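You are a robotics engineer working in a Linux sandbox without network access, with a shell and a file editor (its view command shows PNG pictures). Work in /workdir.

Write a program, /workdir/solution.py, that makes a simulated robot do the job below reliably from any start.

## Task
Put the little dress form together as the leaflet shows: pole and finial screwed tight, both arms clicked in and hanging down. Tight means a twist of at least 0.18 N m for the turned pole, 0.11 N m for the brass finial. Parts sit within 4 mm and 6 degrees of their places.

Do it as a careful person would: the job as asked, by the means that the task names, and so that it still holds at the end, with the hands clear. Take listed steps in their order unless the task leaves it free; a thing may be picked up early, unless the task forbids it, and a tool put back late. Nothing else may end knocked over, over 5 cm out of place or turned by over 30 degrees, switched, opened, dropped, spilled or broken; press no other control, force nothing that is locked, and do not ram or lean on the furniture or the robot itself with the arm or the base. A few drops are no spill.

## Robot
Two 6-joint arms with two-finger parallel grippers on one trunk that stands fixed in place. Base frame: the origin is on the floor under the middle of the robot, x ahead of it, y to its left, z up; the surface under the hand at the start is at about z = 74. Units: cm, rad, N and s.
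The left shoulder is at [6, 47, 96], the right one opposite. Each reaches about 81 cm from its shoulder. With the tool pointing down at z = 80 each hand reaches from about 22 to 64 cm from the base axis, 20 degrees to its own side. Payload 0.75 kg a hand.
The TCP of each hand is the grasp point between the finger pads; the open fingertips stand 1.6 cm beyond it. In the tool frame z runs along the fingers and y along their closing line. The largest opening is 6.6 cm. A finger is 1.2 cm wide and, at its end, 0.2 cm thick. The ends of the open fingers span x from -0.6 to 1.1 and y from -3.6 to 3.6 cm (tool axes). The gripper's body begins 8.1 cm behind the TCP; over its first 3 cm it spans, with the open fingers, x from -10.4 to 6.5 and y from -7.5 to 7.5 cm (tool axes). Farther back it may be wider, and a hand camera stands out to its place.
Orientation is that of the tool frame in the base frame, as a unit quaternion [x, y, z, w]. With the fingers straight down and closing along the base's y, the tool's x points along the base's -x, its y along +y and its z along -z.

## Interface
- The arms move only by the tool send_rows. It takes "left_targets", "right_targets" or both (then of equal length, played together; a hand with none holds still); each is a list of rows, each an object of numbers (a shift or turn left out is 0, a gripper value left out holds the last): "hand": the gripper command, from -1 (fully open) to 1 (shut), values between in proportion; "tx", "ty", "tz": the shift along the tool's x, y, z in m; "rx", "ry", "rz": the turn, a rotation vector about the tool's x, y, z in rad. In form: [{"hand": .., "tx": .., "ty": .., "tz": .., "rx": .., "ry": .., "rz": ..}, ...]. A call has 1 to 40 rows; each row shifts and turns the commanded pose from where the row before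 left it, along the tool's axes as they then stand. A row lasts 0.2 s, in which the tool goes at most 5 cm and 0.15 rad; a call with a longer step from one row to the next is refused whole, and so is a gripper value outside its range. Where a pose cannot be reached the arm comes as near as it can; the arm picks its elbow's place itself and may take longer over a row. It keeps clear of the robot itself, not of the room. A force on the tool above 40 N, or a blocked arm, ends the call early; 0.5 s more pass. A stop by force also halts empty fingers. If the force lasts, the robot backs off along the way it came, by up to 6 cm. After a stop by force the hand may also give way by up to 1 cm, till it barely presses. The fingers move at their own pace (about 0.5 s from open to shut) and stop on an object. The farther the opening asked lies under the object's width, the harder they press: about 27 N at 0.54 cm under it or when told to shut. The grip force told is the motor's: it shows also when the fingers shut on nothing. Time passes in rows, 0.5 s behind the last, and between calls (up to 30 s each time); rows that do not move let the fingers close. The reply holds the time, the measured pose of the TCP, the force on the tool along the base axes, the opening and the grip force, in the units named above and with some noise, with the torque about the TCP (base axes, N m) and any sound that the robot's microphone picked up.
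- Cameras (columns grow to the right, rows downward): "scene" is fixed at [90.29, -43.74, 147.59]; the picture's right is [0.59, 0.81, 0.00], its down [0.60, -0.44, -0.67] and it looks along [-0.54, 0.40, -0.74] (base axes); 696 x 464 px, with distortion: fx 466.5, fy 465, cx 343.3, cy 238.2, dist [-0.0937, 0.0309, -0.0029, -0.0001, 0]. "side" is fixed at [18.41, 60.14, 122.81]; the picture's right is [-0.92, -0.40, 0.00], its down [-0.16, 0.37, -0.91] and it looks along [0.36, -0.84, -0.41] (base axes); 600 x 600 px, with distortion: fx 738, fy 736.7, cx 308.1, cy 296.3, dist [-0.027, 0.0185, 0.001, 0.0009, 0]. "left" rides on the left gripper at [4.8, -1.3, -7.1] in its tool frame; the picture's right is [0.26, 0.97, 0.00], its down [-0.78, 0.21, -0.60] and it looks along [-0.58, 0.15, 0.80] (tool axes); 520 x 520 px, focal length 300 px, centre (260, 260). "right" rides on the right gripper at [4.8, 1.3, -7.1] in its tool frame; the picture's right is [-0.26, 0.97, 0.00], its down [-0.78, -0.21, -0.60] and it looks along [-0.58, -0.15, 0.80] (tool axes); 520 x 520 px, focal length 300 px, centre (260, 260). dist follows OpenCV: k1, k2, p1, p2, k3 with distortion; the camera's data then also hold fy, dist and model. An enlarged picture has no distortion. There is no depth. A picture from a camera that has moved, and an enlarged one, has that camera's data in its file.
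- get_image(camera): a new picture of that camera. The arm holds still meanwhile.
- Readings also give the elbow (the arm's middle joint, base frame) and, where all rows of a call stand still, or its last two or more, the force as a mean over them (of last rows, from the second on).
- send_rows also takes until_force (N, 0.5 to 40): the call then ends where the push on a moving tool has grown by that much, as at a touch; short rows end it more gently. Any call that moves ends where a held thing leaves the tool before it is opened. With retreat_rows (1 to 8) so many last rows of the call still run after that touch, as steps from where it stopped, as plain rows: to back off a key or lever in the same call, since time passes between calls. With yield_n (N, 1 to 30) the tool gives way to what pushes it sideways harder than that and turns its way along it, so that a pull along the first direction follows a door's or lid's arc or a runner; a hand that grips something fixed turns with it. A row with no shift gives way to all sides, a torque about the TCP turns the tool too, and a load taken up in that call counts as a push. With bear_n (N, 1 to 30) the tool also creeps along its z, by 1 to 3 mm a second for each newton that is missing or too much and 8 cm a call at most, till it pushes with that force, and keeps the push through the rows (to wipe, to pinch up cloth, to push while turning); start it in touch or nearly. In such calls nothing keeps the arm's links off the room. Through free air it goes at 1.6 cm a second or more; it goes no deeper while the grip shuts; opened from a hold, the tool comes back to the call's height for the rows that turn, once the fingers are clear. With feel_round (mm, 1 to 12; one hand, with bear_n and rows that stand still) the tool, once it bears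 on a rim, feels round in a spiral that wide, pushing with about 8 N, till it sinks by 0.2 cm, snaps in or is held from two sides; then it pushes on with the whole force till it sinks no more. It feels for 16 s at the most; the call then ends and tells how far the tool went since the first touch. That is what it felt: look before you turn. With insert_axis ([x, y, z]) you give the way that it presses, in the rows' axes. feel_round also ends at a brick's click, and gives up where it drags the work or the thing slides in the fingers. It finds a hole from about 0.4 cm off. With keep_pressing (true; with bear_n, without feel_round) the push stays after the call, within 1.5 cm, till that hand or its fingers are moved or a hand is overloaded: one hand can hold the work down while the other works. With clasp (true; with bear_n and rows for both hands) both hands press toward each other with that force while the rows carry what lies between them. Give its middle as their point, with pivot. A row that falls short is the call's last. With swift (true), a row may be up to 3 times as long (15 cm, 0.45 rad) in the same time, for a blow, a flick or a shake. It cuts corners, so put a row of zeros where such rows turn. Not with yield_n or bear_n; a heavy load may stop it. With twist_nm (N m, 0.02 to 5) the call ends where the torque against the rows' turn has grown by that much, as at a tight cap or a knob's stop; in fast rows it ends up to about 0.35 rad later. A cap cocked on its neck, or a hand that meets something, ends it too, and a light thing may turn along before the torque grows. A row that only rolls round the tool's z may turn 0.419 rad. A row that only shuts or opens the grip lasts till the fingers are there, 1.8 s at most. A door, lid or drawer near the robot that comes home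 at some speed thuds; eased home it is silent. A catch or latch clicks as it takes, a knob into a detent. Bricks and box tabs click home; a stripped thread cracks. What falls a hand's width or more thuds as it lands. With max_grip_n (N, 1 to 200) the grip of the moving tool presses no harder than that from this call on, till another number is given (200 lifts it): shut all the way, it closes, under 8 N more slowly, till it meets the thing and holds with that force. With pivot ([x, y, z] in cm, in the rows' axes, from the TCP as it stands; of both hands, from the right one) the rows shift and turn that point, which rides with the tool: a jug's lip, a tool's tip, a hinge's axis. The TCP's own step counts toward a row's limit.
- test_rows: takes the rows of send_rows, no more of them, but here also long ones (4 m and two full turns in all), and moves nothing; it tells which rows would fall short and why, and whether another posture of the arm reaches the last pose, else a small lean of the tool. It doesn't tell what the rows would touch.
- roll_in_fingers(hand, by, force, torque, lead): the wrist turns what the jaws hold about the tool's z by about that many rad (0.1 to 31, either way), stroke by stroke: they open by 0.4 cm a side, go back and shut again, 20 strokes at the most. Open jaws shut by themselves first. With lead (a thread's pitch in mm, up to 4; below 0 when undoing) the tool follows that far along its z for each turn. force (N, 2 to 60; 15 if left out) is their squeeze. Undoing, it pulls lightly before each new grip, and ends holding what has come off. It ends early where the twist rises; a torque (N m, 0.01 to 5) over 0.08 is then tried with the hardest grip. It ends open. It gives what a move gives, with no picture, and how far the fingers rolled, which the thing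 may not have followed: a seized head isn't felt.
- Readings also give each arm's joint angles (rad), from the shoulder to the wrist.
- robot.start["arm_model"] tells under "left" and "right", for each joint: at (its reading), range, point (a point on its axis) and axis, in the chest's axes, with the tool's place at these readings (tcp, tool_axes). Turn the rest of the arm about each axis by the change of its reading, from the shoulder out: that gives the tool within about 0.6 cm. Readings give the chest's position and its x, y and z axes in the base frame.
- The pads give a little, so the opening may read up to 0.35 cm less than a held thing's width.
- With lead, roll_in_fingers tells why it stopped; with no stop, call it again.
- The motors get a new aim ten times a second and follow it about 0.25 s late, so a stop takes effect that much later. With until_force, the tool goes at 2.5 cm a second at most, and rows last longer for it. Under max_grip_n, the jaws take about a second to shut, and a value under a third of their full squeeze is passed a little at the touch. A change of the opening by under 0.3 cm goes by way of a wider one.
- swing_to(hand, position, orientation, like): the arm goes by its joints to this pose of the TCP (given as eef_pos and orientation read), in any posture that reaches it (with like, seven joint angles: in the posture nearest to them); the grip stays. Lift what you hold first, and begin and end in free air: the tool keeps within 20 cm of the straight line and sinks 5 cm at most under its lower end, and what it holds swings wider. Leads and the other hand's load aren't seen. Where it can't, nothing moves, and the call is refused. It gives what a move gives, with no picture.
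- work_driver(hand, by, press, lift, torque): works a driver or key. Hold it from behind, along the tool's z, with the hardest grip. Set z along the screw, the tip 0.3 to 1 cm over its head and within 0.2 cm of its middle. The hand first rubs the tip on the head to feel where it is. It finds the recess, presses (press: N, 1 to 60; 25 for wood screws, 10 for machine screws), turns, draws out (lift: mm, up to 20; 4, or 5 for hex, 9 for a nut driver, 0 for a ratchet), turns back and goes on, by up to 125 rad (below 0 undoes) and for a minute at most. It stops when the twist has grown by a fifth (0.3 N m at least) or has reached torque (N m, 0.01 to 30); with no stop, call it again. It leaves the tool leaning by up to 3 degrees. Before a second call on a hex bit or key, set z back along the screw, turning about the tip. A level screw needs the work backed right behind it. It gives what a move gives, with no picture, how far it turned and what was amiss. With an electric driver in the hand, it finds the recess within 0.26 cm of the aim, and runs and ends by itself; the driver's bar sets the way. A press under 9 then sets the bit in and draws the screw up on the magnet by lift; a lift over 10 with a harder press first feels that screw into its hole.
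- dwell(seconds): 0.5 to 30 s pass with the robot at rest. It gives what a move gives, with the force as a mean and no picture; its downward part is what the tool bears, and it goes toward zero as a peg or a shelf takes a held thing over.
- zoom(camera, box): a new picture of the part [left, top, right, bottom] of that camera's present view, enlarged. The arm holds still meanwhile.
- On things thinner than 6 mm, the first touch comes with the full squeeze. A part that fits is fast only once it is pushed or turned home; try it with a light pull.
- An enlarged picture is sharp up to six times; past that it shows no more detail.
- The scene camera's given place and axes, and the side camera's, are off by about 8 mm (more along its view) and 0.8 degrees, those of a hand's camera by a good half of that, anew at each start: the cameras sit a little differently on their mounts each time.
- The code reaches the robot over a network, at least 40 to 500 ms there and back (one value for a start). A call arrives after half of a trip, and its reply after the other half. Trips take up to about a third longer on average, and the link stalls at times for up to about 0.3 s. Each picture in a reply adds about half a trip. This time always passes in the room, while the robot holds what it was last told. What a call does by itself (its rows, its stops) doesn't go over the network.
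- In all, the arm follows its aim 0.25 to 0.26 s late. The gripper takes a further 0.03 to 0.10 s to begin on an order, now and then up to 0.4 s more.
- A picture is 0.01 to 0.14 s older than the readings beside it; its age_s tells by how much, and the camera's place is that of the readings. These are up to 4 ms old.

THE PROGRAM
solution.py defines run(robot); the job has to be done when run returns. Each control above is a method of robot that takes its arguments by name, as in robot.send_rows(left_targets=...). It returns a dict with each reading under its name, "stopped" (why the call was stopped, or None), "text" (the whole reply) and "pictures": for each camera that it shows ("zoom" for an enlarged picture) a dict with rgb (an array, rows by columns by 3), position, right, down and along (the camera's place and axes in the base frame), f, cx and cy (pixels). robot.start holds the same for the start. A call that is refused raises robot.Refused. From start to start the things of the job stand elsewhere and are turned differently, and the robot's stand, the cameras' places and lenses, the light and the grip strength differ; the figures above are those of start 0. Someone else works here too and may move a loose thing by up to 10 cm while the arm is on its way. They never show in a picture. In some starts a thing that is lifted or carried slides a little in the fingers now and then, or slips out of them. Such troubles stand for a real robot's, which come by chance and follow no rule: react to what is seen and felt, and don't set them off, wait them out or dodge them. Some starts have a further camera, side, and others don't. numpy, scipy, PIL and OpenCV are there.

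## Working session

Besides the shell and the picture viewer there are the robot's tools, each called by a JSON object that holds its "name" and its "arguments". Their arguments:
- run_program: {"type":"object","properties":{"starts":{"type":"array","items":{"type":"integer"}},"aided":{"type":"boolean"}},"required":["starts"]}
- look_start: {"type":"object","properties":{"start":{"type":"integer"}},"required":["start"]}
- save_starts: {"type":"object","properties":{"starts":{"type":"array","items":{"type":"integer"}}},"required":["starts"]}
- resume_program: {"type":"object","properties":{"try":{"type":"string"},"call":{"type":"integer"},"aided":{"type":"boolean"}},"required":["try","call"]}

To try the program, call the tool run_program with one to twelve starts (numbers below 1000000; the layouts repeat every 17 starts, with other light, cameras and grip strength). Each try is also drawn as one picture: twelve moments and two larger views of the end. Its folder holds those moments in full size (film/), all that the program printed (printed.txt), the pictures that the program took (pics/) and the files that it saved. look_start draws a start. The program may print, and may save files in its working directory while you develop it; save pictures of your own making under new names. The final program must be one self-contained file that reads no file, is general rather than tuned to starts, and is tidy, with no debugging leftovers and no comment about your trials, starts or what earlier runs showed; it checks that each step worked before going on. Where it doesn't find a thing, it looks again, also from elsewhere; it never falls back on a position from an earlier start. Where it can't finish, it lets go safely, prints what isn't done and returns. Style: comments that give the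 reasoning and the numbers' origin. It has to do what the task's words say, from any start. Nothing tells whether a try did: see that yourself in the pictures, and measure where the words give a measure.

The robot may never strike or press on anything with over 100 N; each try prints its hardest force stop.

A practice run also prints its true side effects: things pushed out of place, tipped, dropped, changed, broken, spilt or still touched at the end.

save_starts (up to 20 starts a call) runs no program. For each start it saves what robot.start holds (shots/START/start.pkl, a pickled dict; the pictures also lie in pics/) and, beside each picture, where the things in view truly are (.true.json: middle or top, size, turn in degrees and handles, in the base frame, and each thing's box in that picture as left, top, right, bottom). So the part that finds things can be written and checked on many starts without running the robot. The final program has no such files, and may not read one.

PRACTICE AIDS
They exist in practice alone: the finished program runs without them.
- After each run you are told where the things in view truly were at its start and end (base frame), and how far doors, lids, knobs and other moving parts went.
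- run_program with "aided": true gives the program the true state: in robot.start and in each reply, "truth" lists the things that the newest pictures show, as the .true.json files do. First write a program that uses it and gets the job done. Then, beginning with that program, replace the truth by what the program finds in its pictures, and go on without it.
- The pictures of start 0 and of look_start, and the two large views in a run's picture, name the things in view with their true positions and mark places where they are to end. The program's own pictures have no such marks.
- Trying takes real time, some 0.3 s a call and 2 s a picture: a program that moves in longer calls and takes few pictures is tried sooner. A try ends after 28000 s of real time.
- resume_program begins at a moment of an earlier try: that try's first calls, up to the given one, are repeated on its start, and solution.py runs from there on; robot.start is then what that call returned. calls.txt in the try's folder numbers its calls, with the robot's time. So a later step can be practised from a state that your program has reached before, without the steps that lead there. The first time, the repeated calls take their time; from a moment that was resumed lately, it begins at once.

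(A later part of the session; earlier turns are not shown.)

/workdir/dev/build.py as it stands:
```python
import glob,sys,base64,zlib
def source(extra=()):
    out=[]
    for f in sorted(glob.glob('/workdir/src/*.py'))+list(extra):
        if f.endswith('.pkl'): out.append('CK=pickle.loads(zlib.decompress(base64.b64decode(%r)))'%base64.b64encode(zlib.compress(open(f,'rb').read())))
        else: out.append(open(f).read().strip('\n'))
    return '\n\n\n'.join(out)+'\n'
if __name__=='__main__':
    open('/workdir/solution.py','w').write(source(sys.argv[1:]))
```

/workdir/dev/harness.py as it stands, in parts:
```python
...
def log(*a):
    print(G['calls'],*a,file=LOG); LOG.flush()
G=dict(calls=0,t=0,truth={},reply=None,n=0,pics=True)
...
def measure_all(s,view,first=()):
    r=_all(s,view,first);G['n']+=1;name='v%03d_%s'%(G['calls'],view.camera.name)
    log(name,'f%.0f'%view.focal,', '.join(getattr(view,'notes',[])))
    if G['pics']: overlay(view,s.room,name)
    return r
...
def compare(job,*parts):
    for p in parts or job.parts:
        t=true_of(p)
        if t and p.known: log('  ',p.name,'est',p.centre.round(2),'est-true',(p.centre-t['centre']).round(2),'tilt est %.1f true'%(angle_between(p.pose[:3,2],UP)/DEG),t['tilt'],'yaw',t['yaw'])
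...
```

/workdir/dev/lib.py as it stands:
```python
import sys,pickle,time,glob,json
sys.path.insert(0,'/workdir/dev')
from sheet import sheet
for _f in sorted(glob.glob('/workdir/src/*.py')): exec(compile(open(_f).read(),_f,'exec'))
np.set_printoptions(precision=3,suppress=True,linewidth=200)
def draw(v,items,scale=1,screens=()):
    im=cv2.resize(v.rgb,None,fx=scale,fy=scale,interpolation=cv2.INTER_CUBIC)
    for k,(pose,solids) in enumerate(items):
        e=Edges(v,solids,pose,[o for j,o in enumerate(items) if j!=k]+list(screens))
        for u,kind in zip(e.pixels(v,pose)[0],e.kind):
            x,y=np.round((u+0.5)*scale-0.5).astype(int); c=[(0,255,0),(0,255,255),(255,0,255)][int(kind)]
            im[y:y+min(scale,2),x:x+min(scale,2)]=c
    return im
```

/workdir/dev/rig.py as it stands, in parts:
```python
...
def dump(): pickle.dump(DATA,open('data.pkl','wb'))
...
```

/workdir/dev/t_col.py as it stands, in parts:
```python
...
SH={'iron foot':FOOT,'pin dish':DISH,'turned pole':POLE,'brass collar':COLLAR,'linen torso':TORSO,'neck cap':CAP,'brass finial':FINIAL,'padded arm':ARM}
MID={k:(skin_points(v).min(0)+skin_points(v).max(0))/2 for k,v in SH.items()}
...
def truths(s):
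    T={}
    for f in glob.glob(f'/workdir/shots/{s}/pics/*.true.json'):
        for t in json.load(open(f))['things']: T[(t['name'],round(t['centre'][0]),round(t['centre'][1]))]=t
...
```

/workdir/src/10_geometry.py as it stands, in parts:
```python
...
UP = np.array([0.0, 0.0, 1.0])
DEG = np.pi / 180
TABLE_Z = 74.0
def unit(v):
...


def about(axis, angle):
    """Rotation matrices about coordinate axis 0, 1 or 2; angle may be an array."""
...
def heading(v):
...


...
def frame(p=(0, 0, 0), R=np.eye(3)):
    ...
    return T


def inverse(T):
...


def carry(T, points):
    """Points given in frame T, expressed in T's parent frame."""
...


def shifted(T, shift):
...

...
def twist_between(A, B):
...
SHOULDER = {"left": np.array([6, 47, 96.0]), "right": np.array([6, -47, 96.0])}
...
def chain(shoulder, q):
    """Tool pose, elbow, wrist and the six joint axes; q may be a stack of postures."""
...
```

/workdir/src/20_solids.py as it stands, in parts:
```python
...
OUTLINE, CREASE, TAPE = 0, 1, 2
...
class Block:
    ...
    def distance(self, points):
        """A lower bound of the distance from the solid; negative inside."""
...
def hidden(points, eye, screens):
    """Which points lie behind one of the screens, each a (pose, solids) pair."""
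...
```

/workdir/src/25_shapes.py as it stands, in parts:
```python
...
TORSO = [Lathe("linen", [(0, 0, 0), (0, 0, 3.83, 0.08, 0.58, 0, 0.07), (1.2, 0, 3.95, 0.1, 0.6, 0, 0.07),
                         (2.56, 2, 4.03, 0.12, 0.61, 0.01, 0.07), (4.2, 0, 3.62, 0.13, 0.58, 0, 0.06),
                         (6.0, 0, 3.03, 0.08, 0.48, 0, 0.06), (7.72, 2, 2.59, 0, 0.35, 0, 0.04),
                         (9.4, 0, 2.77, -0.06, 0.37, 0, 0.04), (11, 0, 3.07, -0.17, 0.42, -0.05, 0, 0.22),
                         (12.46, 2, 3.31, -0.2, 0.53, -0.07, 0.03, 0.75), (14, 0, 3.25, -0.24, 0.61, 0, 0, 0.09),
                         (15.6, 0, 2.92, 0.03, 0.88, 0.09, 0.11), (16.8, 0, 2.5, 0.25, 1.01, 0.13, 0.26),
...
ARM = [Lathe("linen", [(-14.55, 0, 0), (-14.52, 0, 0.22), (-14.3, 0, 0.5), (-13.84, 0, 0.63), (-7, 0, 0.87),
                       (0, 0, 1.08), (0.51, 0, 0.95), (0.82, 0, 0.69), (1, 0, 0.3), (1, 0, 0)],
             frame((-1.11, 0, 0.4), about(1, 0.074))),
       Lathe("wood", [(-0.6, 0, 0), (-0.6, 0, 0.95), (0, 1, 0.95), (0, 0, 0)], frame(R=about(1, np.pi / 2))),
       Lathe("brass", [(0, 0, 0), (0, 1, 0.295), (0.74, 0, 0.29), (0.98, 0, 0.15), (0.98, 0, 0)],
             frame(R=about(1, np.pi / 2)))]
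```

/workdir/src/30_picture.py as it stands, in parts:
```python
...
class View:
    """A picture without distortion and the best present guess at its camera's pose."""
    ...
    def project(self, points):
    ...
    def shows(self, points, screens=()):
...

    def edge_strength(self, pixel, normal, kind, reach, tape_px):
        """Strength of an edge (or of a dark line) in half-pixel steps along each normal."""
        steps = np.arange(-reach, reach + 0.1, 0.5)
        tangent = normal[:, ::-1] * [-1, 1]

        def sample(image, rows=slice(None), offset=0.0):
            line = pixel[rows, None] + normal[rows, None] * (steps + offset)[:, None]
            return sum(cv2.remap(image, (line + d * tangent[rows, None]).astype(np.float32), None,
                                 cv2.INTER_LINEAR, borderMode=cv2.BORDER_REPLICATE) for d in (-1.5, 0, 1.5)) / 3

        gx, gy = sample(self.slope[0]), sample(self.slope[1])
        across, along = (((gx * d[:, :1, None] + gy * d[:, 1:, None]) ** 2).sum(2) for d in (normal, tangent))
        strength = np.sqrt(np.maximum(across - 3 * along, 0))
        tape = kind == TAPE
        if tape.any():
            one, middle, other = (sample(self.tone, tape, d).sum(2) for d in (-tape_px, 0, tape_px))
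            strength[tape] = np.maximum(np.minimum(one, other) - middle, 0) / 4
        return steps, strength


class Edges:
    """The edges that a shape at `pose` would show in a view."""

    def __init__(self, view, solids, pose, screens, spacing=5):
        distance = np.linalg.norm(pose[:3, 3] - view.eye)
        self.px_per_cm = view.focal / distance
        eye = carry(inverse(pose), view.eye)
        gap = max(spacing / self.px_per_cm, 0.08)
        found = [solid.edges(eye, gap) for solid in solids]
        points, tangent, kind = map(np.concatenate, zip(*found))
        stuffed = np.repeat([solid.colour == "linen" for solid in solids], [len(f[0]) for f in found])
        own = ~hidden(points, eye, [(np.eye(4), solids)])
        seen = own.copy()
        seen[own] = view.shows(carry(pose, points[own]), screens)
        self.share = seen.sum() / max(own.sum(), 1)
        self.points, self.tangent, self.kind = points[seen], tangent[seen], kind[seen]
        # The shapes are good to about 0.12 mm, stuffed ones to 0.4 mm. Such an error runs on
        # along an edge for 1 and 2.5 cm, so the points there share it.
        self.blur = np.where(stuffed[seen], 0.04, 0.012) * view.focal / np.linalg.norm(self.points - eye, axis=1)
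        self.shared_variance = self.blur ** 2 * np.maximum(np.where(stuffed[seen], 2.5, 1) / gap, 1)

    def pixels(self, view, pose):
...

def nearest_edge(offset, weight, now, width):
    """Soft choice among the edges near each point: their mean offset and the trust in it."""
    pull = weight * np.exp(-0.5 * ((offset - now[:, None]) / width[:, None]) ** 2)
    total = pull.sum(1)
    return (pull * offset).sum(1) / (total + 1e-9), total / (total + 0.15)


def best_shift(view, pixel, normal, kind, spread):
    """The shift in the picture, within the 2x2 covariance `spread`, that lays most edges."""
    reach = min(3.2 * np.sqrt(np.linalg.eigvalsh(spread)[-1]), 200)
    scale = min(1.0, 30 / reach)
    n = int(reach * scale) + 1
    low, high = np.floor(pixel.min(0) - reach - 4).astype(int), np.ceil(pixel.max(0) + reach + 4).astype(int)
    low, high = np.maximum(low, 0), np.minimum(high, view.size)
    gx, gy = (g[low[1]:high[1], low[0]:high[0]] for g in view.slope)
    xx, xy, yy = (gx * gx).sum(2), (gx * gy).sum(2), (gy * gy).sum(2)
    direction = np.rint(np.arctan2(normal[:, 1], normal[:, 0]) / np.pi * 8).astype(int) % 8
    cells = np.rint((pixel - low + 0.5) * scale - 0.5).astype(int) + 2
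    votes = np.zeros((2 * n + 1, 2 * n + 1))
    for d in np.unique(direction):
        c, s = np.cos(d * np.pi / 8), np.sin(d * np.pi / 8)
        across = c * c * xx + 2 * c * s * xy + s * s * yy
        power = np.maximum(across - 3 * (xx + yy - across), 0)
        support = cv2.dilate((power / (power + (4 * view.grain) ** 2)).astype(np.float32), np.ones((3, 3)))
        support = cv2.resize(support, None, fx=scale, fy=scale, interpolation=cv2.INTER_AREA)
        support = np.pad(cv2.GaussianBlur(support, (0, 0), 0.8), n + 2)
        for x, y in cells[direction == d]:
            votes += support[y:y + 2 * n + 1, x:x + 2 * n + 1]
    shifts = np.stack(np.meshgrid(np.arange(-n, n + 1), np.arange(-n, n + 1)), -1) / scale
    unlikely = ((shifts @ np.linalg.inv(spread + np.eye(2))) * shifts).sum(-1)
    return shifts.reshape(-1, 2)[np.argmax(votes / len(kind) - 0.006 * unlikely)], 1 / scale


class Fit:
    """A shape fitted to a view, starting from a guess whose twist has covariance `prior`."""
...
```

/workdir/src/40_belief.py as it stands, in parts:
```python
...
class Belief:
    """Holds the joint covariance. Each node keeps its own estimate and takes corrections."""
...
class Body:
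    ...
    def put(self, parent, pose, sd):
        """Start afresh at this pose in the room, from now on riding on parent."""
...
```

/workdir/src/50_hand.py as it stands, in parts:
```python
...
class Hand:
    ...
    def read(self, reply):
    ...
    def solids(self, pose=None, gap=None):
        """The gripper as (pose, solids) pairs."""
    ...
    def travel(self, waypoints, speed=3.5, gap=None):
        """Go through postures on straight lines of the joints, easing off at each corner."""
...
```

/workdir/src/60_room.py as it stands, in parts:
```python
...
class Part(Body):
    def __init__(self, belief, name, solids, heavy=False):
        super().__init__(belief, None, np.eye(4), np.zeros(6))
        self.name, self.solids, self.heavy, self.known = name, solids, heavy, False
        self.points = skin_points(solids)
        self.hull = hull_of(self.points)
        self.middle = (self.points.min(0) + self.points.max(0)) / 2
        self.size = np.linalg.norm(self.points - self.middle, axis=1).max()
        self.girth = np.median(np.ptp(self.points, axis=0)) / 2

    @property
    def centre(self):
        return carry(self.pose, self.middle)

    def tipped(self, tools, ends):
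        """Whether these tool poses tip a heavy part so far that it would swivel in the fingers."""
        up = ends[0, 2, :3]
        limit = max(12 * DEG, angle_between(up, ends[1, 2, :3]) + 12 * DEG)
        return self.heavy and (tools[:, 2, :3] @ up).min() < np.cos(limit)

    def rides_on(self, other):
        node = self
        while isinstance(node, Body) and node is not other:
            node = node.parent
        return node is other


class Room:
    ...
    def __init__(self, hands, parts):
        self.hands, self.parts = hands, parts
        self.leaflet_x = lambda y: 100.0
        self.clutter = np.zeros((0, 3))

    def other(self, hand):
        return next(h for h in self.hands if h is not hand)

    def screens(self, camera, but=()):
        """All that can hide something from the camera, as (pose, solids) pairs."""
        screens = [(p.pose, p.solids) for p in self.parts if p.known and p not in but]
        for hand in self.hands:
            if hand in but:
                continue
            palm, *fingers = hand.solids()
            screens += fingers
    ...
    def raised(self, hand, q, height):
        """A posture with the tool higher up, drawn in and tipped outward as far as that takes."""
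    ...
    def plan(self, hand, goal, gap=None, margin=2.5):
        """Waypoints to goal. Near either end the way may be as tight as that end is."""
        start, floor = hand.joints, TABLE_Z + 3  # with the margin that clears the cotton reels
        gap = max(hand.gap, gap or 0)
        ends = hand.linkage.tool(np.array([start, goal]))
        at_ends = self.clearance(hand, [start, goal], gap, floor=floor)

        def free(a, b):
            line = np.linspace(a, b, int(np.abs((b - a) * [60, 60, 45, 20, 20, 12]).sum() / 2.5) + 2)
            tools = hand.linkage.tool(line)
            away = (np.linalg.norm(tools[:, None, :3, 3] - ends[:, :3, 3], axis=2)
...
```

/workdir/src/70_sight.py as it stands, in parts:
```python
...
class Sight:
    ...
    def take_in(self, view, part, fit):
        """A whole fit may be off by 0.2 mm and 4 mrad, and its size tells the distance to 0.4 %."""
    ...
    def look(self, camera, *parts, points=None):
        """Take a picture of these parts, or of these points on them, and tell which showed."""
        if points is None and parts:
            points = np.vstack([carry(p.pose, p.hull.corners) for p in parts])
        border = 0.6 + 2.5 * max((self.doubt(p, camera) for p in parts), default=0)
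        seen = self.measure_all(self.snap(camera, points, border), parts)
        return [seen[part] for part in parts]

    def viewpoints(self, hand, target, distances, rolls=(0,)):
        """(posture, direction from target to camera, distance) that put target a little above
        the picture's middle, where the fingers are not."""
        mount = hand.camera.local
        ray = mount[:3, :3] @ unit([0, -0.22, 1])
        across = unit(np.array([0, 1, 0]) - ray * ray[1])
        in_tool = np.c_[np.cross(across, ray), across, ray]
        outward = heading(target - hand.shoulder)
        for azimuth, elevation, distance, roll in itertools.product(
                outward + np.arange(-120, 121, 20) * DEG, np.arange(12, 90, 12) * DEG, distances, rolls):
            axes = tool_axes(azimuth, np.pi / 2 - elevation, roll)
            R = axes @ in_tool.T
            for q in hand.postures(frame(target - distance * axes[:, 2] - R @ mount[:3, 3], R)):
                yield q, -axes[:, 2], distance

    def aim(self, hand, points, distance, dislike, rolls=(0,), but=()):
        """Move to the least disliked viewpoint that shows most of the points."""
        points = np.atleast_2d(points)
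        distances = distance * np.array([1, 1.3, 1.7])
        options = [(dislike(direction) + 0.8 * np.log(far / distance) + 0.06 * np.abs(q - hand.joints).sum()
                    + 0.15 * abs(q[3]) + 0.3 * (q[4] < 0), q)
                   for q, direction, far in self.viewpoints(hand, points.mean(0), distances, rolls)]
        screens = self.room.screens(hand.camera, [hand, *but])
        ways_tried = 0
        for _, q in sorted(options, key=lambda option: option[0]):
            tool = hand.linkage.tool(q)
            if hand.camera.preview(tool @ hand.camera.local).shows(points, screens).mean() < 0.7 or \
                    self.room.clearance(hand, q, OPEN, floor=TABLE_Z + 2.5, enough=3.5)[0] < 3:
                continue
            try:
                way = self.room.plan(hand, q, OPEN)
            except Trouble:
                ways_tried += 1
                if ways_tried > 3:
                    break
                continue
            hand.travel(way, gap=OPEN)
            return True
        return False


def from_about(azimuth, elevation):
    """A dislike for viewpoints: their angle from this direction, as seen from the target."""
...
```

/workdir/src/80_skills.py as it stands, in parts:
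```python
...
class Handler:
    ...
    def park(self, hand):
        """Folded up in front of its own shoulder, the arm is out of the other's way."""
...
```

```bash
cd /workdir && cat > /tmp/y.py <<'E'
exec(open('/workdir/dev/t_col.py').read().split("if __name__")[0])
for s in range(0,34,1):
    T=truths(s);st=pickle.load(open(f'shots/{s}/start.pkl','rb'))
    print(s,[(t['name'].split()[-1],t['yaw']) for t in T if t['name'] in('linen torso','padded arm')],'scene',np.round(st['pictures']['scene']['position']),'side',np.round(st['pictures']['side']['position']),np.round(st['left_eef_pos']),np.round(st['right_eef_pos']),st['chest position'])
print({t['name']:t['size'] for t in truths(0)})
for q in ([-0.3, -0.45, 1.9, 0, 1.35, 0],): print(chain(SHOULDER['left'],q)[0])
E
python3 /tmp/y.py
```

```text
0 [('torso', 128.0), ('arm', -5.0), ('arm', -180.0)] scene [ 90. -44. 148.] side [ 18.  60. 123.] [ 29.   2. 106.] [ 39. -28. 102.] [0.01, -0.01, 95.98]
1 [('torso', -102.0), ('arm', -17.0), ('arm', -175.0)] scene [ 80. -81. 170.] side [ 32. -84. 107.] [ 28.   8. 106.] [ 36. -21.  98.] [-0.01, 0.01, 96.0]
2 [('torso', 27.0), ('arm', 12.0), ('arm', -178.0)] scene [ 88.  -9. 152.] side [  7.  66. 117.] [ 32.  15. 105.] [ 33. -14. 100.] [-0.01, 0.02, 96.0]
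3 [('torso', -91.0), ('arm', -2.0), ('arm', -174.0)] scene [ 80. -57. 133.] side [  24. -104.  137.] [ 31.  16. 108.] [ 31. -16. 103.] [0.0, 0.02, 95.98]
4 [('torso', 3.0), ('arm', -1.0), ('arm', 175.0)] scene [ 30.  55. 131.] side [ 22. -86. 110.] [ 29.   4. 104.] [ 36. -27. 102.] [-0.01, -0.0, 96.0]
5 [('torso', -82.0), ('arm', -16.0), ('arm', -180.0)] scene [ 79. -39. 149.] side [  7.  72. 111.] [ 37.  19. 101.] [ 33. -13. 103.] [0.0, -0.0, 96.0]
6 [('torso', -95.0), ('arm', 3.0), ('arm', -180.0)] scene [ 82. -27. 153.] side [ 26.  72. 123.] [ 31.  16. 106.] [ 32. -15. 103.] [0.01, -0.01, 96.01]
7 [('torso', -104.0), ('arm', -3.0), ('arm', -176.0)] scene [ 13. -15. 172.] side [  5. 100. 122.] [ 35.   6. 103.] [ 33. -25. 103.] [0.0, 0.01, 96.03]
8 [('torso', 159.0), ('arm', -19.0), ('arm', -175.0)] scene [  5. -98. 147.] side [  9.  59. 117.] [33. 12. 98.] [ 35. -23. 106.] [-0.01, -0.0, 95.98]
9 [('torso', -118.0), ('arm', -10.0), ('arm', 176.0)] scene [ 31. -49. 149.] side [ 11. 116. 114.] [ 35.  22. 105.] [ 28.  -7. 107.] [-0.0, -0.01, 96.0]
10 [('torso', 98.0), ('arm', 3.0), ('arm', 173.0)] scene [-12. -35. 144.] side [ 91.  52. 114.] [33. 13. 99.] [ 33. -13. 105.] [0.01, -0.01, 96.0]
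11 [('torso', -97.0), ('arm', -18.0), ('arm', 157.0)] scene [ 91.  -4. 155.] side [ 11.  91. 115.] [40. 42. 99.] [35. -1. 97.] [0.0, -0.01, 96.01]
12 [('torso', -102.0), ('arm', 17.0), ('arm', -176.0)] scene [ 14.  72. 139.] side [-18. -52. 112.] [ 32.  16. 102.] [ 28.  -7. 106.] [0.01, 0.01, 95.99]
13 [('torso', -113.0), ('arm', -20.0), ('arm', -180.0)] scene [ 67. -46. 151.] side [ 12.  64. 110.] [ 34.  10. 101.] [ 36. -21.  99.] [0.01, -0.01, 95.99]
14 [('torso', -100.0), ('arm', 2.0), ('arm', 179.0)] scene [ 15.  63. 145.] side [-48. -72. 135.] [ 27.  10. 107.] [ 32. -16. 107.] [0.0, -0.02, 96.0]
15 [('torso', -96.0), ('arm', 20.0), ('arm', 179.0)] scene [ 27. -79. 136.] side [-44.  65. 125.] [ 34.   8. 100.] [ 41. -25. 102.] [-0.0, -0.01, 96.0]
16 [('torso', -60.0), ('arm', 4.0), ('arm', -180.0)] scene [ 90.  14. 149.] side [ 24. -69. 120.] [ 36.  22. 106.] [ 33. -11.  98.] [-0.0, -0.0, 96.01]
17 [('torso', 128.0), ('arm', -5.0), ('arm', -180.0)] scene [ 33.  57. 134.] side [ 88.  86. 130.] [ 29.   2. 104.] [ 42. -35.  97.] [-0.01, 0.01, 95.99]
18 [('torso', -102.0), ('arm', -17.0), ('arm', -175.0)] scene [ 14. -69. 183.] side [ 32.  69. 110.] [ 34.  10. 100.] [ 37. -20.  98.] [0.0, -0.0, 96.01]
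19 [('torso', 27.0), ('arm', 12.0), ('arm', -178.0)] scene [  5. -71. 132.] side [ 14.  71. 108.] [ 34.  10. 100.] [ 32. -15. 105.] [0.02, 0.0, 96.01]
20 [('torso', -91.0), ('arm', -2.0), ('arm', -174.0)] scene [ 29. -52. 152.] side [  17. -108.  123.] [ 33.  14. 104.] [ 27.  -9. 107.] [-0.01, -0.0, 95.99]
21 [('torso', 3.0), ('arm', -1.0), ('arm', 175.0)] scene [ 21. -74. 136.] side [ 31.  64. 107.] [ 35.   5. 100.] [ 36. -21.  99.] [-0.01, 0.02, 96.0]
22 [('torso', -82.0), ('arm', -16.0), ('arm', -180.0)] scene [ 83. -24. 155.] side [-14. -94. 133.] [ 31.  16. 108.] [ 33. -13. 102.] [-0.02, -0.01, 96.01]
23 [('torso', -95.0), ('arm', 3.0), ('arm', -180.0)] scene [ 87. -24. 150.] side [ 27.  76. 113.] [ 37.  20. 101.] [ 33. -14. 106.] [-0.0, -0.01, 96.02]
24 [('torso', -104.0), ('arm', -3.0), ('arm', -176.0)] scene [ 83.  39. 141.] side [ -10. -153.  139.] [34.  8. 97.] [ 37. -25. 102.] [-0.01, -0.01, 96.0]
25 [('torso', 159.0), ('arm', -19.0), ('arm', -175.0)] scene [ 53.  53. 140.] side [ -9.  46. 119.] [ 28.   8. 108.] [ 37. -18. 101.] [-0.01, 0.01, 95.98]
26 [('torso', -118.0), ('arm', -10.0), ('arm', 176.0)] scene [ 26. -38. 157.] side [  7.  74. 119.] [ 35.  23. 103.] [ 28.  -5. 103.] [0.0, -0.01, 96.0]
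27 [('torso', 98.0), ('arm', 3.0), ('arm', 173.0)] scene [ 75.  46. 144.] side [  8.  79. 104.] [ 32.  16. 103.] [ 26. -12. 107.] [-0.0, -0.01, 96.0]
28 [('torso', -97.0), ('arm', -18.0), ('arm', 157.0)] scene [ 85.  38. 155.] side [  3.  86. 104.] [ 43.  37. 104.] [ 29.  -3. 108.] [0.0, -0.02, 95.99]
29 [('torso', -102.0), ('arm', 17.0), ('arm', -176.0)] scene [ 92.  27. 154.] side [  9.  83. 113.] [ 35.  24. 107.] [ 33. -12. 104.] [-0.01, -0.0, 96.0]
30 [('torso', -113.0), ('arm', -20.0), ('arm', -180.0)] scene [ 78.  24. 152.] side [ 10.  95. 132.] [ 33.  12. 100.] [ 42. -25. 101.] [0.0, 0.01, 96.03]
31 [('torso', -100.0), ('arm', 2.0), ('arm', 179.0)] scene [ 61. -56. 147.] side [ 10. -76. 113.] [ 32.  15. 101.] [ 33. -11. 104.] [-0.0, -0.0, 96.0]
32 [('torso', -96.0), ('arm', 20.0), ('arm', 179.0)] scene [ 92. -36. 151.] side [  2. -80. 116.] [ 34.  10. 100.] [ 41. -26.  97.] [-0.01, -0.01, 96.0]
33 [('torso', -60.0), ('arm', 4.0), ('arm', -180.0)] scene [  2. -85. 152.] side [ 92.  53. 113.] [ 37.  20. 104.] [34. -9. 98.] [0.0, 0.01, 96.0]
{'iron foot': [11.0, 11.0, 4.0], 'pin dish': [5.6, 5.6, 1.4], 'brass collar': [3.0, 3.0, 1.4], 'linen torso': [9.2, 6.9, 21.9], 'neck cap': [3.1, 3.1, 1.0], 'padded arm': [2.0, 15.5, 3.6], 'turned pole': [2.8, 2.8, 12.6], 'brass finial': [2.5, 2.5, 3.6], 'full bobbin': [2.0, 2.0, 1.2], 'cotton reel': [2.6, 2.6, 4.4], 'satin ribbon reel': [5.4, 5.4, 2.2]}
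[[ -0.9     0.296   0.32   33.502]
 [  0.278   0.955  -0.099  38.493]
 [ -0.335   0.     -0.942 110.4  ]
 [  0.      0.      0.      1.   ]]
```

```bash
cd /workdir && python3 - <<'E'
import re
p='src/30_picture.py';s=open(p).read()
old=s[s.index("    gx, gy = (g[low[1]"):s.index("    shifts = np.stack")]
new='''    direction = direction_of(normal)
    cells = np.rint((pixel - low + 0.5) * scale - 0.5).astype(int) + 2
    votes = np.zeros((2 * n + 1, 2 * n + 1))
    for d, support in enumerate(view.edge_maps(scale, np.s_[low[1]:high[1], low[0]:high[0]])):
        support = np.pad(support, n + 2)
        for x, y in cells[direction == d]:
            votes += support[y:y + 2 * n + 1, x:x + 2 * n + 1]
'''
s=s.replace(old,new)
s=s.replace('''    def edge_strength(self''','''    def edge_maps(self, scale=1.0, window=np.s_[:, :]):
        """For each of eight directions of the normal, how clearly an edge runs near each pixel."""
        gx, gy = (g[window] for g in self.slope)
        xx, xy, yy = (gx * gx).sum(2), (gx * gy).sum(2), (gy * gy).sum(2)
        for c, s, _ in map(level, np.arange(8) * np.pi / 8):
            across = c * c * xx + 2 * c * s * xy + s * s * yy
            power = np.maximum(across - 3 * (xx + yy - across), 0)
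            support = cv2.dilate((power / (power + (4 * self.grain) ** 2)).astype(np.float32), np.ones((3, 3)))
            support = cv2.resize(support, None, fx=scale, fy=scale, interpolation=cv2.INTER_AREA)
            yield cv2.GaussianBlur(support, (0, 0), 0.8)

    def edge_strength(self''')
s=s.replace('''def nearest_edge(''','''def direction_of(normal):
    return np.rint(np.arctan2(normal[:, 1], normal[:, 0]) / np.pi * 8).astype(int) % 8


def nearest_edge(''')
open(p,'w').write(s)
E
cat > src/35_search.py <<'E'
# ---------------------------------------------------------------------------------------------
# Searching a picture for a part that may lie anywhere on the table
# ---------------------------------------------------------------------------------------------
BENCH = np.array([[20.0, -45.0], [74.0, 45.0]])  # corners of the area that either hand reaches
# Log ratios to the table's colour (brightness, red to blue, red to green), and their scatter.
COLOURS = {"brass": ((-0.85, 1.05, 0.24), (0.6, 0.45, 0.1)), "iron": ((-1.15, -0.03, 0), (0.35, 0.09, 0.06)),
           "wood": ((-1.05, 0.42, 0.24), (0.45, 0.22, 0.12)), "linen": ((-0.3, 0.16, 0.05), (0.5, 0.09, 0.05))}


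def grid(low, high, step):
    """Points on the table between two corners, as rows of an array."""
    x, y = np.meshgrid(np.arange(low[0], high[0], step), np.arange(low[1], high[1], step), indexing="ij")
    return np.c_[x.ravel(), y.ravel(), np.full(x.size, TABLE_Z)]


def pick(image, pixel):
    """The image's values at these pixels; those of its rim for pixels outside."""
    x, y = np.moveaxis(np.rint(pixel).astype(int), -1, 0)
    return image[np.clip(y, 0, image.shape[0] - 1), np.clip(x, 0, image.shape[1] - 1)]


class Search:
    def __init__(self, view):
        self.view = view
        table = grid(BENCH[0] + 10, BENCH[1] - 15, 1)
        colours = pick(view.tone, view.project(table[view.shows(table)])) if view.shows(table).sum() > 50 \
            else view.tone[::8, ::8].reshape(-1, 3)
        # The table is the brighter half of what shows there.
        light = colours.sum(1)
        red, green, blue = np.moveaxis(2 * np.log(view.tone / np.median(colours[light >= np.median(light)], 0)), -1, 0)
        self.shade = np.dstack([(red + green + blue) / 3, red - blue, red - green])
        self.likeness = {name: np.exp(-0.5 * (((self.shade - mean) / sd) ** 2).sum(2))
                         for name, (mean, sd) in COLOURS.items()}
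        self.support = np.dstack(list(view.edge_maps()))
        # Print and wood grain have edges of all directions, which count for nothing.
        self.support -= 0.6 * np.sort(self.support, 2)[..., 2:3]

    def skin(self, solids, pose):
        """(colour, points) of the faces that the part turns to the camera."""
        eye = carry(inverse(pose), self.view.eye)
        for solid in solids:
            if solid.colour in COLOURS:
                points = solid.skin(eye, 60 if solid is solids[0] else 16)
                yield solid.colour, carry(pose, points[~hidden(points, eye, [(np.eye(4), solids)])])

    def colour_match(self, solids, pose, screens):
        scores = [pick(self.likeness[colour], self.view.project(points[self.view.shows(points, screens)]))
                  for colour, points in self.skin(solids, pose)]
        return np.concatenate(scores).sum() / max(sum(map(len, scores)), 1)

    def guesses(self, solids, rests, count=6):
        """The best poses, by edges and colour, among the poses of rest shifted all over the table.
        The outline is worked out once for each tile of 18 cm."""
        view, found = self.view, []
        for corner in grid(*BENCH, 18):
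            middle = corner + [9, 9, 0]
            step = np.clip(1.5 * np.linalg.norm(middle - view.eye) / view.focal, 0.15, 0.4)
            spots = grid(corner, corner + 18, step)
            core = (rests[0] @ solids[0].pose @ np.r_[solids[0].middle, 1])[2] * UP
            spots = spots[view.shows(spots + core)]
            spots = spots[pick(self.likeness[solids[0].colour], view.project(spots + core)) > 0.05]
            for rest in rests if len(spots) else ():
                near = spots.mean(0)
                pose, shifts = shifted(rest, near), (spots - near)[:, None]
                skin = [(colour, points) for colour, points in self.skin(solids, pose) if len(points)]
                tint = np.hstack([pick(self.likeness[colour], view.project(points + shifts))
                                  for colour, points in skin]).mean(1)
                if tint.max() < 0.3:
                    continue
                shifts, tint = shifts[tint >= 0.3], tint[tint >= 0.3]
                edges = Edges(view, solids, pose, None)
                points = carry(pose, edges.points) + shifts
                lines = pick(self.support, view.project(points))[:, np.arange(len(edges.kind)),
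                                                                 direction_of(edges.pixels(view, pose)[1])]
                score = lines[:, edges.kind != TAPE].mean(1) + 0.4 * tint
                for _ in range(3):
                    best = score.argmax()
                    found.append((score[best], shifted(pose, shifts[best, 0])))
                    score[np.linalg.norm(shifts - shifts[best], axis=2)[:, 0] < 1.5] = 0
        kept = []
        for score, pose in sorted(found, key=lambda guess: -guess[0]):
            if len(kept) < count and all(np.abs(twist_between(pose, other) * [1, 1, 1, 4, 4, 4]).max() > 1.5
                                         for other in kept):
                kept.append(pose)
        return kept
E
python3 - <<'E'
p='/workdir/src/30_picture.py';s=open(p).read()
s=s.replace('''    """The edges that a shape at `pose` would show in a view."""''','''    """The edges that a shape at `pose` would show in a view; without screens, also beyond its rim."""''')
s=s.replace('''        seen[own] = view.shows(carry(pose, points[own]), screens)
''','''        if screens is not None:
            seen[own] = view.shows(carry(pose, points[own]), screens)
''')
open(p,'w').write(s)
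E
cat > dev/t_search.py <<'E'
exec(open('/workdir/dev/t_col.py').read().split("if __name__")[0])
def rests(name):
    if name=='linen torso': return [frame(R=about(2,a)) for a in np.arange(12)*30*DEG]
    if name=='padded arm':
        out=[]
        for f in (1,-1):
            z=unit([1,0,.022]);x=np.array([0,f,0.]);R=np.c_[x,np.cross(z,x),z]
            c=R@carry(ARM[0].pose,ARM[0].middle)
            for a in np.arange(60)*6*DEG: out.append(frame(R=about(2,a))@frame([-c[0],-c[1],.99],R))
        return out
    return [np.eye(4)]
if __name__=='__main__':
  for s in map(int,sys.argv[2:]):
    st=pickle.load(open(f'shots/{s}/start.pkl','rb'));T=truths(s)
    v=View(st['pictures'][sys.argv[1]]);S=Search(v);print('start',s)
    for name,sol in SH.items():
        t0=time.time();g=S.guesses(sol,rests(name));t1=time.time()-t0;out=[]
        for P in g:
            f=Fit(v,sol,P,np.diag([.3,.3,.1,.01,.01,.1])**2,[]);c=S.colour_match(sol,f.pose,[])
            d=min(np.linalg.norm(carry(f.pose,MID[name])-t['centre']) for t in T if t['name']==name)
            out.append('%.2f/%.2f%s'%(f.support,c,'*' if d<4 else ' '))
        print('  %-13s %.1fs'%(name,t1),*out)
E
time python3 dev/t_search.py scene 0 4 8
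```

```text
start 0
  iron foot     0.0s 0.91/0.77* 0.92/0.76* 0.18/0.31  0.18/0.36* 0.15/0.29  0.18/0.35*
  pin dish      0.0s 0.88/0.55* 0.53/0.38* 0.55/0.43* 0.63/0.39  0.61/0.36  0.49/0.41 
  turned pole   0.1s 0.78/0.67* 0.46/0.91  0.46/0.94  0.44/0.85  0.40/0.89  0.38/0.79 
  brass collar  0.0s 0.92/0.71* 0.47/0.67  0.60/0.50  0.76/0.53  0.52/0.46  0.36/0.42 
  linen torso   1.7s 0.77/0.64* 0.86/0.64* 0.70/0.53* 0.65/0.55* 0.55/0.43* 0.55/0.47*
  neck cap      0.0s 0.91/0.42* 0.48/0.64  0.39/0.31  0.52/0.59  0.75/0.93  0.43/0.87 
  brass finial  0.0s 0.75/0.73  0.89/0.55* 0.66/0.61  0.60/0.72  0.76/0.66  0.55/0.51 
  padded arm    12.4s 0.75/0.46* 0.66/0.76* 0.72/0.67* 0.66/0.53* 0.66/0.44  0.68/0.38 
start 4
  iron foot     0.0s 0.90/0.75* 0.81/0.74* 0.33/0.39  0.29/0.37  0.81/0.74* 0.29/0.39 
  pin dish      0.0s 0.89/0.54* 0.49/0.35  0.51/0.40  0.34/0.40  0.39/0.40  0.32/0.38 
  turned pole   0.1s 0.91/0.67* 0.40/0.49* 0.42/0.64  0.37/0.73  0.34/0.62  0.29/0.62 
  brass collar  0.0s 0.92/0.65* 0.52/0.85  0.44/0.54  0.91/0.70* 0.47/0.31  0.46/0.40 
  linen torso   2.1s 0.71/0.53* 0.65/0.55* 0.74/0.58* 0.67/0.55* 0.51/0.52* 0.56/0.53*
  neck cap      0.0s 0.99/0.60* 0.53/0.54  0.48/0.72  0.43/0.85  0.44/0.57  0.40/0.76 
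  brass finial  0.0s 0.70/0.74  0.86/0.64* 0.69/0.67  0.47/0.87  0.62/0.39  0.42/0.42*
  padded arm    15.8s 0.85/0.62* 0.89/0.69* 0.75/0.63* 0.87/0.61* 0.69/0.44* 0.69/0.55*
start 8
  iron foot     0.0s 0.35/0.33  0.51/0.33  0.43/0.32 
  pin dish      0.0s 0.75/0.46* 0.52/0.33* 0.52/0.27  0.51/0.38  0.46/0.34  0.49/0.36 
  turned pole   0.0s 0.80/0.57* 0.41/0.93  0.36/0.95  0.44/0.71  0.36/0.78  0.29/0.64 
  brass collar  0.0s 0.86/0.64* 0.40/0.52  0.50/0.51  0.61/0.45* 0.39/0.46  0.63/0.36 
  linen torso   2.0s 0.82/0.65* 0.86/0.64* 0.88/0.66* 0.79/0.64* 0.87/0.64* 0.81/0.64*
  neck cap      0.0s 0.87/0.66* 0.49/0.50  0.36/0.70  0.44/0.78  0.54/0.66  0.41/0.73 
  brass finial  0.0s 0.84/0.55* 0.60/0.53  0.48/0.55  0.49/0.43  0.47/0.32  0.65/0.38 
  padded arm    12.2s 0.75/0.69* 0.64/0.42* 0.77/0.29* 0.70/0.65* 0.38/0.42* 0.66/0.52*
real	0m48.961s
user	0m48.224s
sys	0m0.184s
```

```bash
cd /workdir && python3 - <<'E'
p='src/35_search.py';s=open(p).read()
s=s.replace('''    def skin(self, solids, pose):''','''        gradient = np.sqrt(sum((g ** 2).sum(2) for g in view.slope))
        plain = (self.shade[..., 0] > -0.6) & (np.abs(self.shade[..., 1] - 0.03) < 0.14) & (gradient < 0.25 + 3 * view.grain)
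        self.plain = cv2.erode(cv2.medianBlur(plain.astype(np.uint8), 3), np.ones((5, 5), np.uint8)) > 0

    def blank_out(self, corners):
        """Nothing else is to be looked for where this convex thing shows."""
        if ((corners - self.view.eye) @ self.view.pose[:3, 2]).min() > 1:
            outline = cv2.convexHull(np.rint(self.view.project(corners)).astype(np.int32))
            for likeness in self.likeness.values():
                cv2.fillConvexPoly(likeness, outline, 0)

    def skin(self, solids, pose):''').replace("[..., 2:3]\n\n        gradient","[..., 2:3]\n        gradient")
open(p,'w').write(s)

p='src/60_room.py';s=open(p).read()
s=s.replace('''        self.girth = np.median(np.ptp(self.points, axis=0)) / 2
''','''        self.girth = np.median(np.ptp(self.points, axis=0)) / 2
        self.twin_votes = 0.0
''')
s=s.replace('''    def tipped(self''','''    @property
    def corners(self):
        return carry(self.pose, self.hull.corners)

    def rests(self):
        """The poses in which the part is laid out, about the table's origin."""
        if self.solids is ARM:
            # It lies with its peg level, to either side; the thick end lifts its axis by 0.022.
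            lying = [frame(UP * 0.99, about(1, np.pi / 2 - 0.022) @ about(2, side * np.pi / 2)) for side in (1, -1)]
            core = carry(ARM[0].pose, ARM[0].middle)
            return [frame(R=about(2, yaw)) @ shifted(rest, -carry(rest, core) * [1, 1, 0])
                    for rest in lying for yaw in np.arange(45) * 8 * DEG]
        return [frame(R=about(2, yaw)) for yaw in np.arange(12 if self.solids is TORSO else 1) * 30 * DEG]

    def tipped(self''')
s=s.replace('''        self.leaflet_x = lambda y: 100.0
        self.clutter = np.zeros((0, 3))
''','''        self.clutter = np.zeros((0, 3))
        self.reaches = np.array([[52.0, 0]])  # (x, y) as far out as the table is known to be open

    @property
    def floor(self):
        """Travel stays above the cotton reels, and above the torso's height while that is not found."""
        return TABLE_Z + (3 if all(p.known for p in self.parts if p.solids is TORSO) else 22)

    def leaflet_x(self, y):
        """The leaflet stands behind all parts, askew by a few degrees at the most."""
        return (self.reaches[:, 0] - 0.15 * np.abs(np.asarray(y)[..., None] - self.reaches[:, 1])).max(-1)
''')
s=s.replace("start, floor = hand.joints, TABLE_Z + 3  # with the margin that clears the cotton reels","start, floor = hand.joints, self.floor")
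open(p,'w').write(s)

p='src/70_sight.py';s=open(p).read()
s=s.replace("floor=TABLE_Z + 2.5, enough=3.5)","floor=self.room.floor - 0.5, enough=3.5)")
s=s.replace("points = np.vstack([carry(p.pose, p.hull.corners) for p in parts])","points = np.vstack([p.corners for p in parts])")
s=s.replace('''    def viewpoints(self''','''    def find(self, search, part):
        """Search a view for a loose part; if it shows, believe it to be there."""
        view, best = search.view, None
        screens = self.room.screens(view.camera, [part])
        others = [p for p in self.room.parts if p.known and p is not part]
        prior = np.diag([0.3, 0.3, 0.1, 0.01, 0.01, 0.15]) ** 2
        for guess in search.guesses(part.solids, part.rests()):
            fit = Fit(view, part.solids, guess, prior, screens)
            points = carry(fit.pose, part.points)
            if fit.share < 0.7 or any(p.hull.distance(carry(inverse(p.pose), points)).min() < -0.3 for p in others):
                continue
            tint = search.colour_match(part.solids, fit.pose, screens)
            if fit.support > 0.76 and tint > 0.35 and (best is None or fit.support + 0.3 * tint > best[0]):
                best = fit.support + 0.3 * tint, guess, fit
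        if best is None:
            return False
        _, guess, fit = best
        part.put(None, guess, [5, 5, 0.02, *([0.015] * 2 if part.solids is ARM else [0.001] * 2), 0.15])
        part.known, part.twin_votes = True, 0.0
        self.take_in(view, part, fit)
        return True

    def scan(self, view):
        """Measure the known parts in a wide view, and search it for loose ones that are missing."""
        seen, search = self.measure_all(view), Search(view)
        for part in seen:
            if seen[part]:
                search.blank_out(part.corners)
        for part in sorted(self.room.parts, key=lambda p: -p.girth):
            if (not part.known or part.parent is None and seen[part] is False) and self.find(search, part):
                seen[part] = True
                search.blank_out(part.corners)
        return seen, search

    def viewpoints(self''')
open(p,'w').write(s)
E
cat > dev/e6.py <<'E'
REC=[]
_snap=Sight.snap
def snap(s,camera,*a,**k):
    v=_snap(s,camera,*a,**k);p=G['reply']['pictures'];p=p.get('zoom') or p[camera.name]
    REC.append((camera.name,p,[(h.joints,h.gap) for h in s.room.hands]));return v
Sight.snap=snap
def main(robot):
    t0=time.time();job=Handler(robot);S=job.sight;G['verbose']=0
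    def scan(c,*a):
        t=time.process_time();seen,_=S.scan(S.snap(c,*a));log('scan cpu %.1f'%(time.process_time()-t),'t',G['t'],'real %.0f'%(time.time()-t0),{p.name.split()[-1]:v for p,v in seen.items() if not v},'missing',[p.name for p in job.parts if not p.known])
    try:
        for h in job.hands:
            h.travel([job.room.raised(h,h.joints,max(108-h.pose[2,3],1))])
        for h in job.hands:
            job.park(job.room.other(h));sg=np.sign(h.shoulder[1])
            for y in (14,-14):
                tgt=np.array([46,sg*y,75.]);log('aim',S.aim(h,tgt,40,from_about(heading(h.shoulder-tgt),65*DEG)),h.camera.pose[:3,3]);scan(h.camera)
            tgt=np.mean([p.centre for p in job.parts if p.known],0)*[1,1,0]+[0,sg*4,75];back=heading(h.shoulder-tgt)
            for az,el,roll,d in((0,65,1.3,26),(.7,40,0,24),(-.7,40,0,24),(0,65,-1.3,24),(0,25,0,28)):
                log('aim',S.aim(h,tgt,d,from_about(back+az,el*DEG),(roll,)),h.camera.pose[:3,3]);scan(h.camera)
            compare(job)
        job.park(job.right)
        for c in S.fixed: scan(c,grid((25,-33),(66,30),8),2)
        compare(job)
    finally:
        pickle.dump(dict(start=robot.start,rec=REC),open('rec.pkl','wb'));log('real',time.time()-t0)
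E
python3 dev/build.py dev/harness.py dev/e6.py; python3 -c "
exec(open('dev/lib.py').read())
b=Belief();p=Part(b,'a',ARM);print(p.rests()[0],p.rests()[45])"
```

```text
[[ 0.    -0.022  1.     6.355]
 [ 1.     0.     0.     1.611]
 [-0.     1.     0.022  0.99 ]
 [ 0.     0.     0.     1.   ]] [[ 0.     0.022  1.     6.355]
 [-1.     0.     0.    -1.611]
 [-0.    -1.     0.022  0.99 ]
 [ 0.     0.     0.     1.   ]]
```

{"name": "run_program", "arguments": {"starts": [1,10,11,15], "aided": true}}

```text
start 1: the program ran to its end; ended at 193 s after 36 calls; force stops 0; side effects: none; picture: runs/031_start1/film.png
truly, at the start (base frame, cm): iron foot middle [40.9, 10.0, 76.0], turned -91.0 degrees; pin dish middle [41.6, -3.6, 74.7], turned -158.0 degrees; brass collar middle [60.4, -17.9, 74.7], turned -62.0 degrees; linen torso middle [32.4, -19.4, 85.0], turned -102.0 degrees; neck cap middle [54.2, -1.0, 74.5], turned -90.0 degrees; padded arm middle [48.5, -24.2, 74.9], turned -17.0 degrees; padded arm middle [46.9, -13.2, 74.9], turned -175.0 degrees; turned pole middle [50.8, 6.1, 80.3], turned -72.0 degrees; brass finial middle [37.5, -28.6, 75.8], turned 99.0 degrees; full bobbin middle [50.5, 19.7, 74.6], turned -90.0 degrees; satin ribbon reel middle [52.0, -54.2, 77.1], turned 155.0 degrees; full bobbin middle [50.5, 25.0, 74.6], turned -90.0 degrees; cotton reel middle [56.5, 19.7, 76.2], turned -90.0 degrees
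truly, at the end (base frame, cm): iron foot middle [40.9, 10.0, 76.0], turned -91.0 degrees; pin dish middle [41.6, -3.6, 74.7], turned -158.0 degrees; brass collar middle [60.4, -17.9, 74.7], turned -62.0 degrees; linen torso middle [32.4, -19.4, 85.0], turned -102.0 degrees; neck cap middle [54.2, -1.0, 74.5], turned -90.0 degrees; padded arm middle [48.5, -24.2, 74.9], turned -17.0 degrees; padded arm middle [46.9, -13.2, 74.9], turned -175.0 degrees; turned pole middle [50.8, 6.1, 80.3], turned -72.0 degrees; brass finial middle [37.5, -28.6, 75.8], turned 99.0 degrees; full bobbin middle [50.5, 40.9, 74.6], turned -90.0 degrees; full bobbin middle [50.5, 35.6, 74.6], turned -90.0 degrees; full bobbin middle [50.5, 30.3, 74.6], turned -90.0 degrees; satin ribbon reel middle [52.0, -54.2, 77.1], turned 155.0 degrees; cotton reel middle [56.5, 40.9, 76.2], turned -90.0 degrees; cotton reel middle [56.5, 35.6, 76.2], turned -90.0 degrees; full bobbin middle [50.5, 25.0, 74.6], turned -90.0 degrees

start 10: the program ran to its end; ended at 250 s after 33 calls; force stops 0; side effects: none; picture: runs/031_start10/film.png
truly, at the start (base frame, cm): iron foot middle [44.0, 2.9, 76.0], turned -97.0 degrees; pin dish middle [45.0, 26.5, 74.7], turned -89.0 degrees; brass collar middle [33.4, -9.2, 74.7], turned 143.0 degrees; linen torso middle [38.1, 17.1, 84.9], turned 98.0 degrees; neck cap middle [29.4, 2.4, 74.5], turned -48.0 degrees; padded arm middle [43.8, -16.4, 74.9], turned 3.0 degrees; padded arm middle [48.7, -9.1, 74.9], turned 173.0 degrees; turned pole middle [53.0, 14.7, 80.3], turned -106.0 degrees; brass finial middle [53.7, 0.4, 75.8], turned 29.0 degrees; full bobbin middle [50.5, 29.7, 74.6], turned -90.0 degrees; cotton reel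 middle [56.5, 29.7, 76.2], turned -90.0 degrees; full bobbin middle [50.5, 35.0, 74.6], turned -90.0 degrees; cotton reel middle [56.5, 35.0, 76.2], turned -90.0 degrees; leaflet middle [68.6, 2.1, 87.3], turned -92.0 degrees; full bobbin middle [50.5, 40.3, 74.6], turned -90.0 degrees; cotton reel middle [56.5, 40.3, 76.2], turned -90.0 degrees
truly, at the end (base frame, cm): iron foot middle [44.0, 2.9, 76.0], turned -97.0 degrees; pin dish middle [45.0, 26.5, 74.7], turned -89.0 degrees; brass collar middle [33.4, -9.2, 74.7], turned 143.0 degrees; linen torso middle [38.1, 17.1, 84.9], turned 98.0 degrees; neck cap middle [29.4, 2.4, 74.5], turned -48.0 degrees; padded arm middle [43.8, -16.4, 74.9], turned 3.0 degrees; padded arm middle [48.7, -9.1, 74.9], turned 173.0 degrees; turned pole middle [53.0, 14.7, 80.3], turned -106.0 degrees; brass finial middle [53.7, 0.4, 75.8], turned 29.0 degrees; satin ribbon reel middle [52.0, -44.2, 77.1], turned 155.0 degrees; satin ribbon reel middle [52.0, -48.6, 77.1], turned 155.0 degrees; full bobbin middle [50.5, 40.3, 74.6], turned -90.0 degrees; full bobbin middle [50.5, 35.0, 74.6], turned -90.0 degrees; full bobbin middle [50.5, 45.6, 74.6], turned -90.0 degrees; full bobbin middle [50.5, 29.7, 74.6], turned -90.0 degrees; satin ribbon reel middle [52.0, -53.0, 77.1], turned 154.0 degrees

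start 11: the program ran to its end; ended at 172 s after 35 calls; force stops 0; side effects: none; picture: runs/031_start11/film.png
truly, at the start (base frame, cm): iron foot middle [37.2, 26.3, 76.0], turned 17.0 degrees; pin dish middle [59.3, 25.5, 74.7], turned 116.0 degrees; brass collar middle [31.5, 1.7, 74.7], turned -62.0 degrees; linen torso middle [30.0, -6.8, 84.9], turned -97.0 degrees; neck cap middle [35.2, 13.0, 74.5], turned 106.0 degrees; padded arm middle [50.9, -9.5, 74.9], turned -18.0 degrees; padded arm middle [48.8, 4.5, 74.9], turned 157.0 degrees; turned pole middle [50.2, 12.7, 80.3], turned -113.0 degrees; brass finial middle [60.7, 5.4, 75.8], turned 35.0 degrees; full bobbin middle [50.5, 40.0, 74.6], turned -90.0 degrees; full bobbin middle [50.5, 45.3, 74.6], turned -90.0 degrees; full bobbin middle [50.5, 34.7, 74.6], turned -90.0 degrees; full bobbin middle [50.5, 50.6, 74.6], turned -90.0 degrees; cotton reel middle [56.5, 40.0, 76.2], turned -90.0 degrees; cotton reel middle [56.5, 45.3, 76.2], turned -90.0 degrees; cotton reel middle [56.5, 34.7, 76.2], turned -90.0 degrees
truly, at the end (base frame, cm): iron foot middle [37.2, 26.3, 76.0], turned 17.0 degrees; pin dish middle [59.3, 25.5, 74.7], turned 116.0 degrees; brass collar middle [31.5, 1.7, 74.7], turned -62.0 degrees; linen torso middle [30.0, -6.8, 84.9], turned -97.0 degrees; neck cap middle [35.2, 13.0, 74.5], turned 106.0 degrees; padded arm middle [50.9, -9.5, 74.9], turned -18.0 degrees; padded arm middle [48.8, 4.5, 74.9], turned 157.0 degrees; turned pole middle [50.2, 12.7, 80.3], turned -113.0 degrees; brass finial middle [60.7, 5.4, 75.8], turned 35.0 degrees; satin ribbon reel middle [52.0, -39.2, 77.1], turned 155.0 degrees; satin ribbon reel middle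 [52.0, -43.6, 77.1], turned 155.0 degrees; satin ribbon reel middle [52.0, -48.0, 77.1], turned 154.0 degrees; full bobbin middle [50.5, 40.0, 74.6], turned -90.0 degrees; full bobbin middle [50.5, 34.7, 74.6], turned -90.0 degrees; full bobbin middle [50.5, 45.3, 74.6], turned -90.0 degrees; cotton reel middle [56.5, 40.0, 76.2], turned -90.0 degrees

start 15: the program ran to its end; ended at 125 s after 29 calls; force stops 0; side effects: none; picture: runs/031_start15/film.png
truly, at the start (base frame, cm): iron foot middle [46.6, -10.4, 76.0], turned -82.0 degrees; pin dish middle [57.6, 5.9, 74.7], turned 5.0 degrees; brass collar middle [43.5, 11.4, 74.7], turned -159.0 degrees; linen torso middle [38.1, -29.6, 84.9], turned -96.0 degrees; neck cap middle [32.2, 1.5, 74.5], turned 80.0 degrees; padded arm middle [55.6, -29.0, 74.9], turned 20.0 degrees; padded arm middle [50.6, -20.9, 74.9], turned 179.0 degrees; turned pole middle [55.8, -13.8, 80.3], turned -92.0 degrees; brass finial middle [33.9, -13.7, 75.8], turned 130.0 degrees; full bobbin middle [55.5, 14.7, 74.6], turned -90.0 degrees; full bobbin middle [55.5, 20.0, 74.6], turned -90.0 degrees; cotton reel middle [61.5, 14.7, 76.2], turned -90.0 degrees; full bobbin middle [55.5, 25.3, 74.6], turned -90.0 degrees; cotton reel middle [61.5, 20.0, 76.2], turned -90.0 degrees; cotton reel middle [61.5, 25.3, 76.2], turned -90.0 degrees; cotton reel middle [61.5, 30.6, 76.2], turned -90.0 degrees
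truly, at the end (base frame, cm): iron foot middle [46.6, -10.4, 76.0], turned -82.0 degrees; pin dish middle [57.6, 5.9, 74.7], turned 5.0 degrees; brass collar middle [43.5, 11.4, 74.7], turned -159.0 degrees; linen torso middle [38.1, -29.6, 84.9], turned -96.0 degrees; neck cap middle [32.2, 1.5, 74.5], turned 80.0 degrees; padded arm middle [55.6, -29.0, 74.9], turned 20.0 degrees; padded arm middle [50.6, -20.9, 74.9], turned 179.0 degrees; turned pole middle [55.8, -13.8, 80.3], turned -92.0 degrees; brass finial middle [33.9, -13.7, 75.8], turned 130.0 degrees; full bobbin middle [55.5, 35.9, 74.6], turned -90.0 degrees; full bobbin middle [55.5, 30.6, 74.6], turned -90.0 degrees; full bobbin middle [55.5, 25.3, 74.6], turned -90.0 degrees; cotton reel middle [61.5, 35.9, 76.2], turned -90.0 degrees
```

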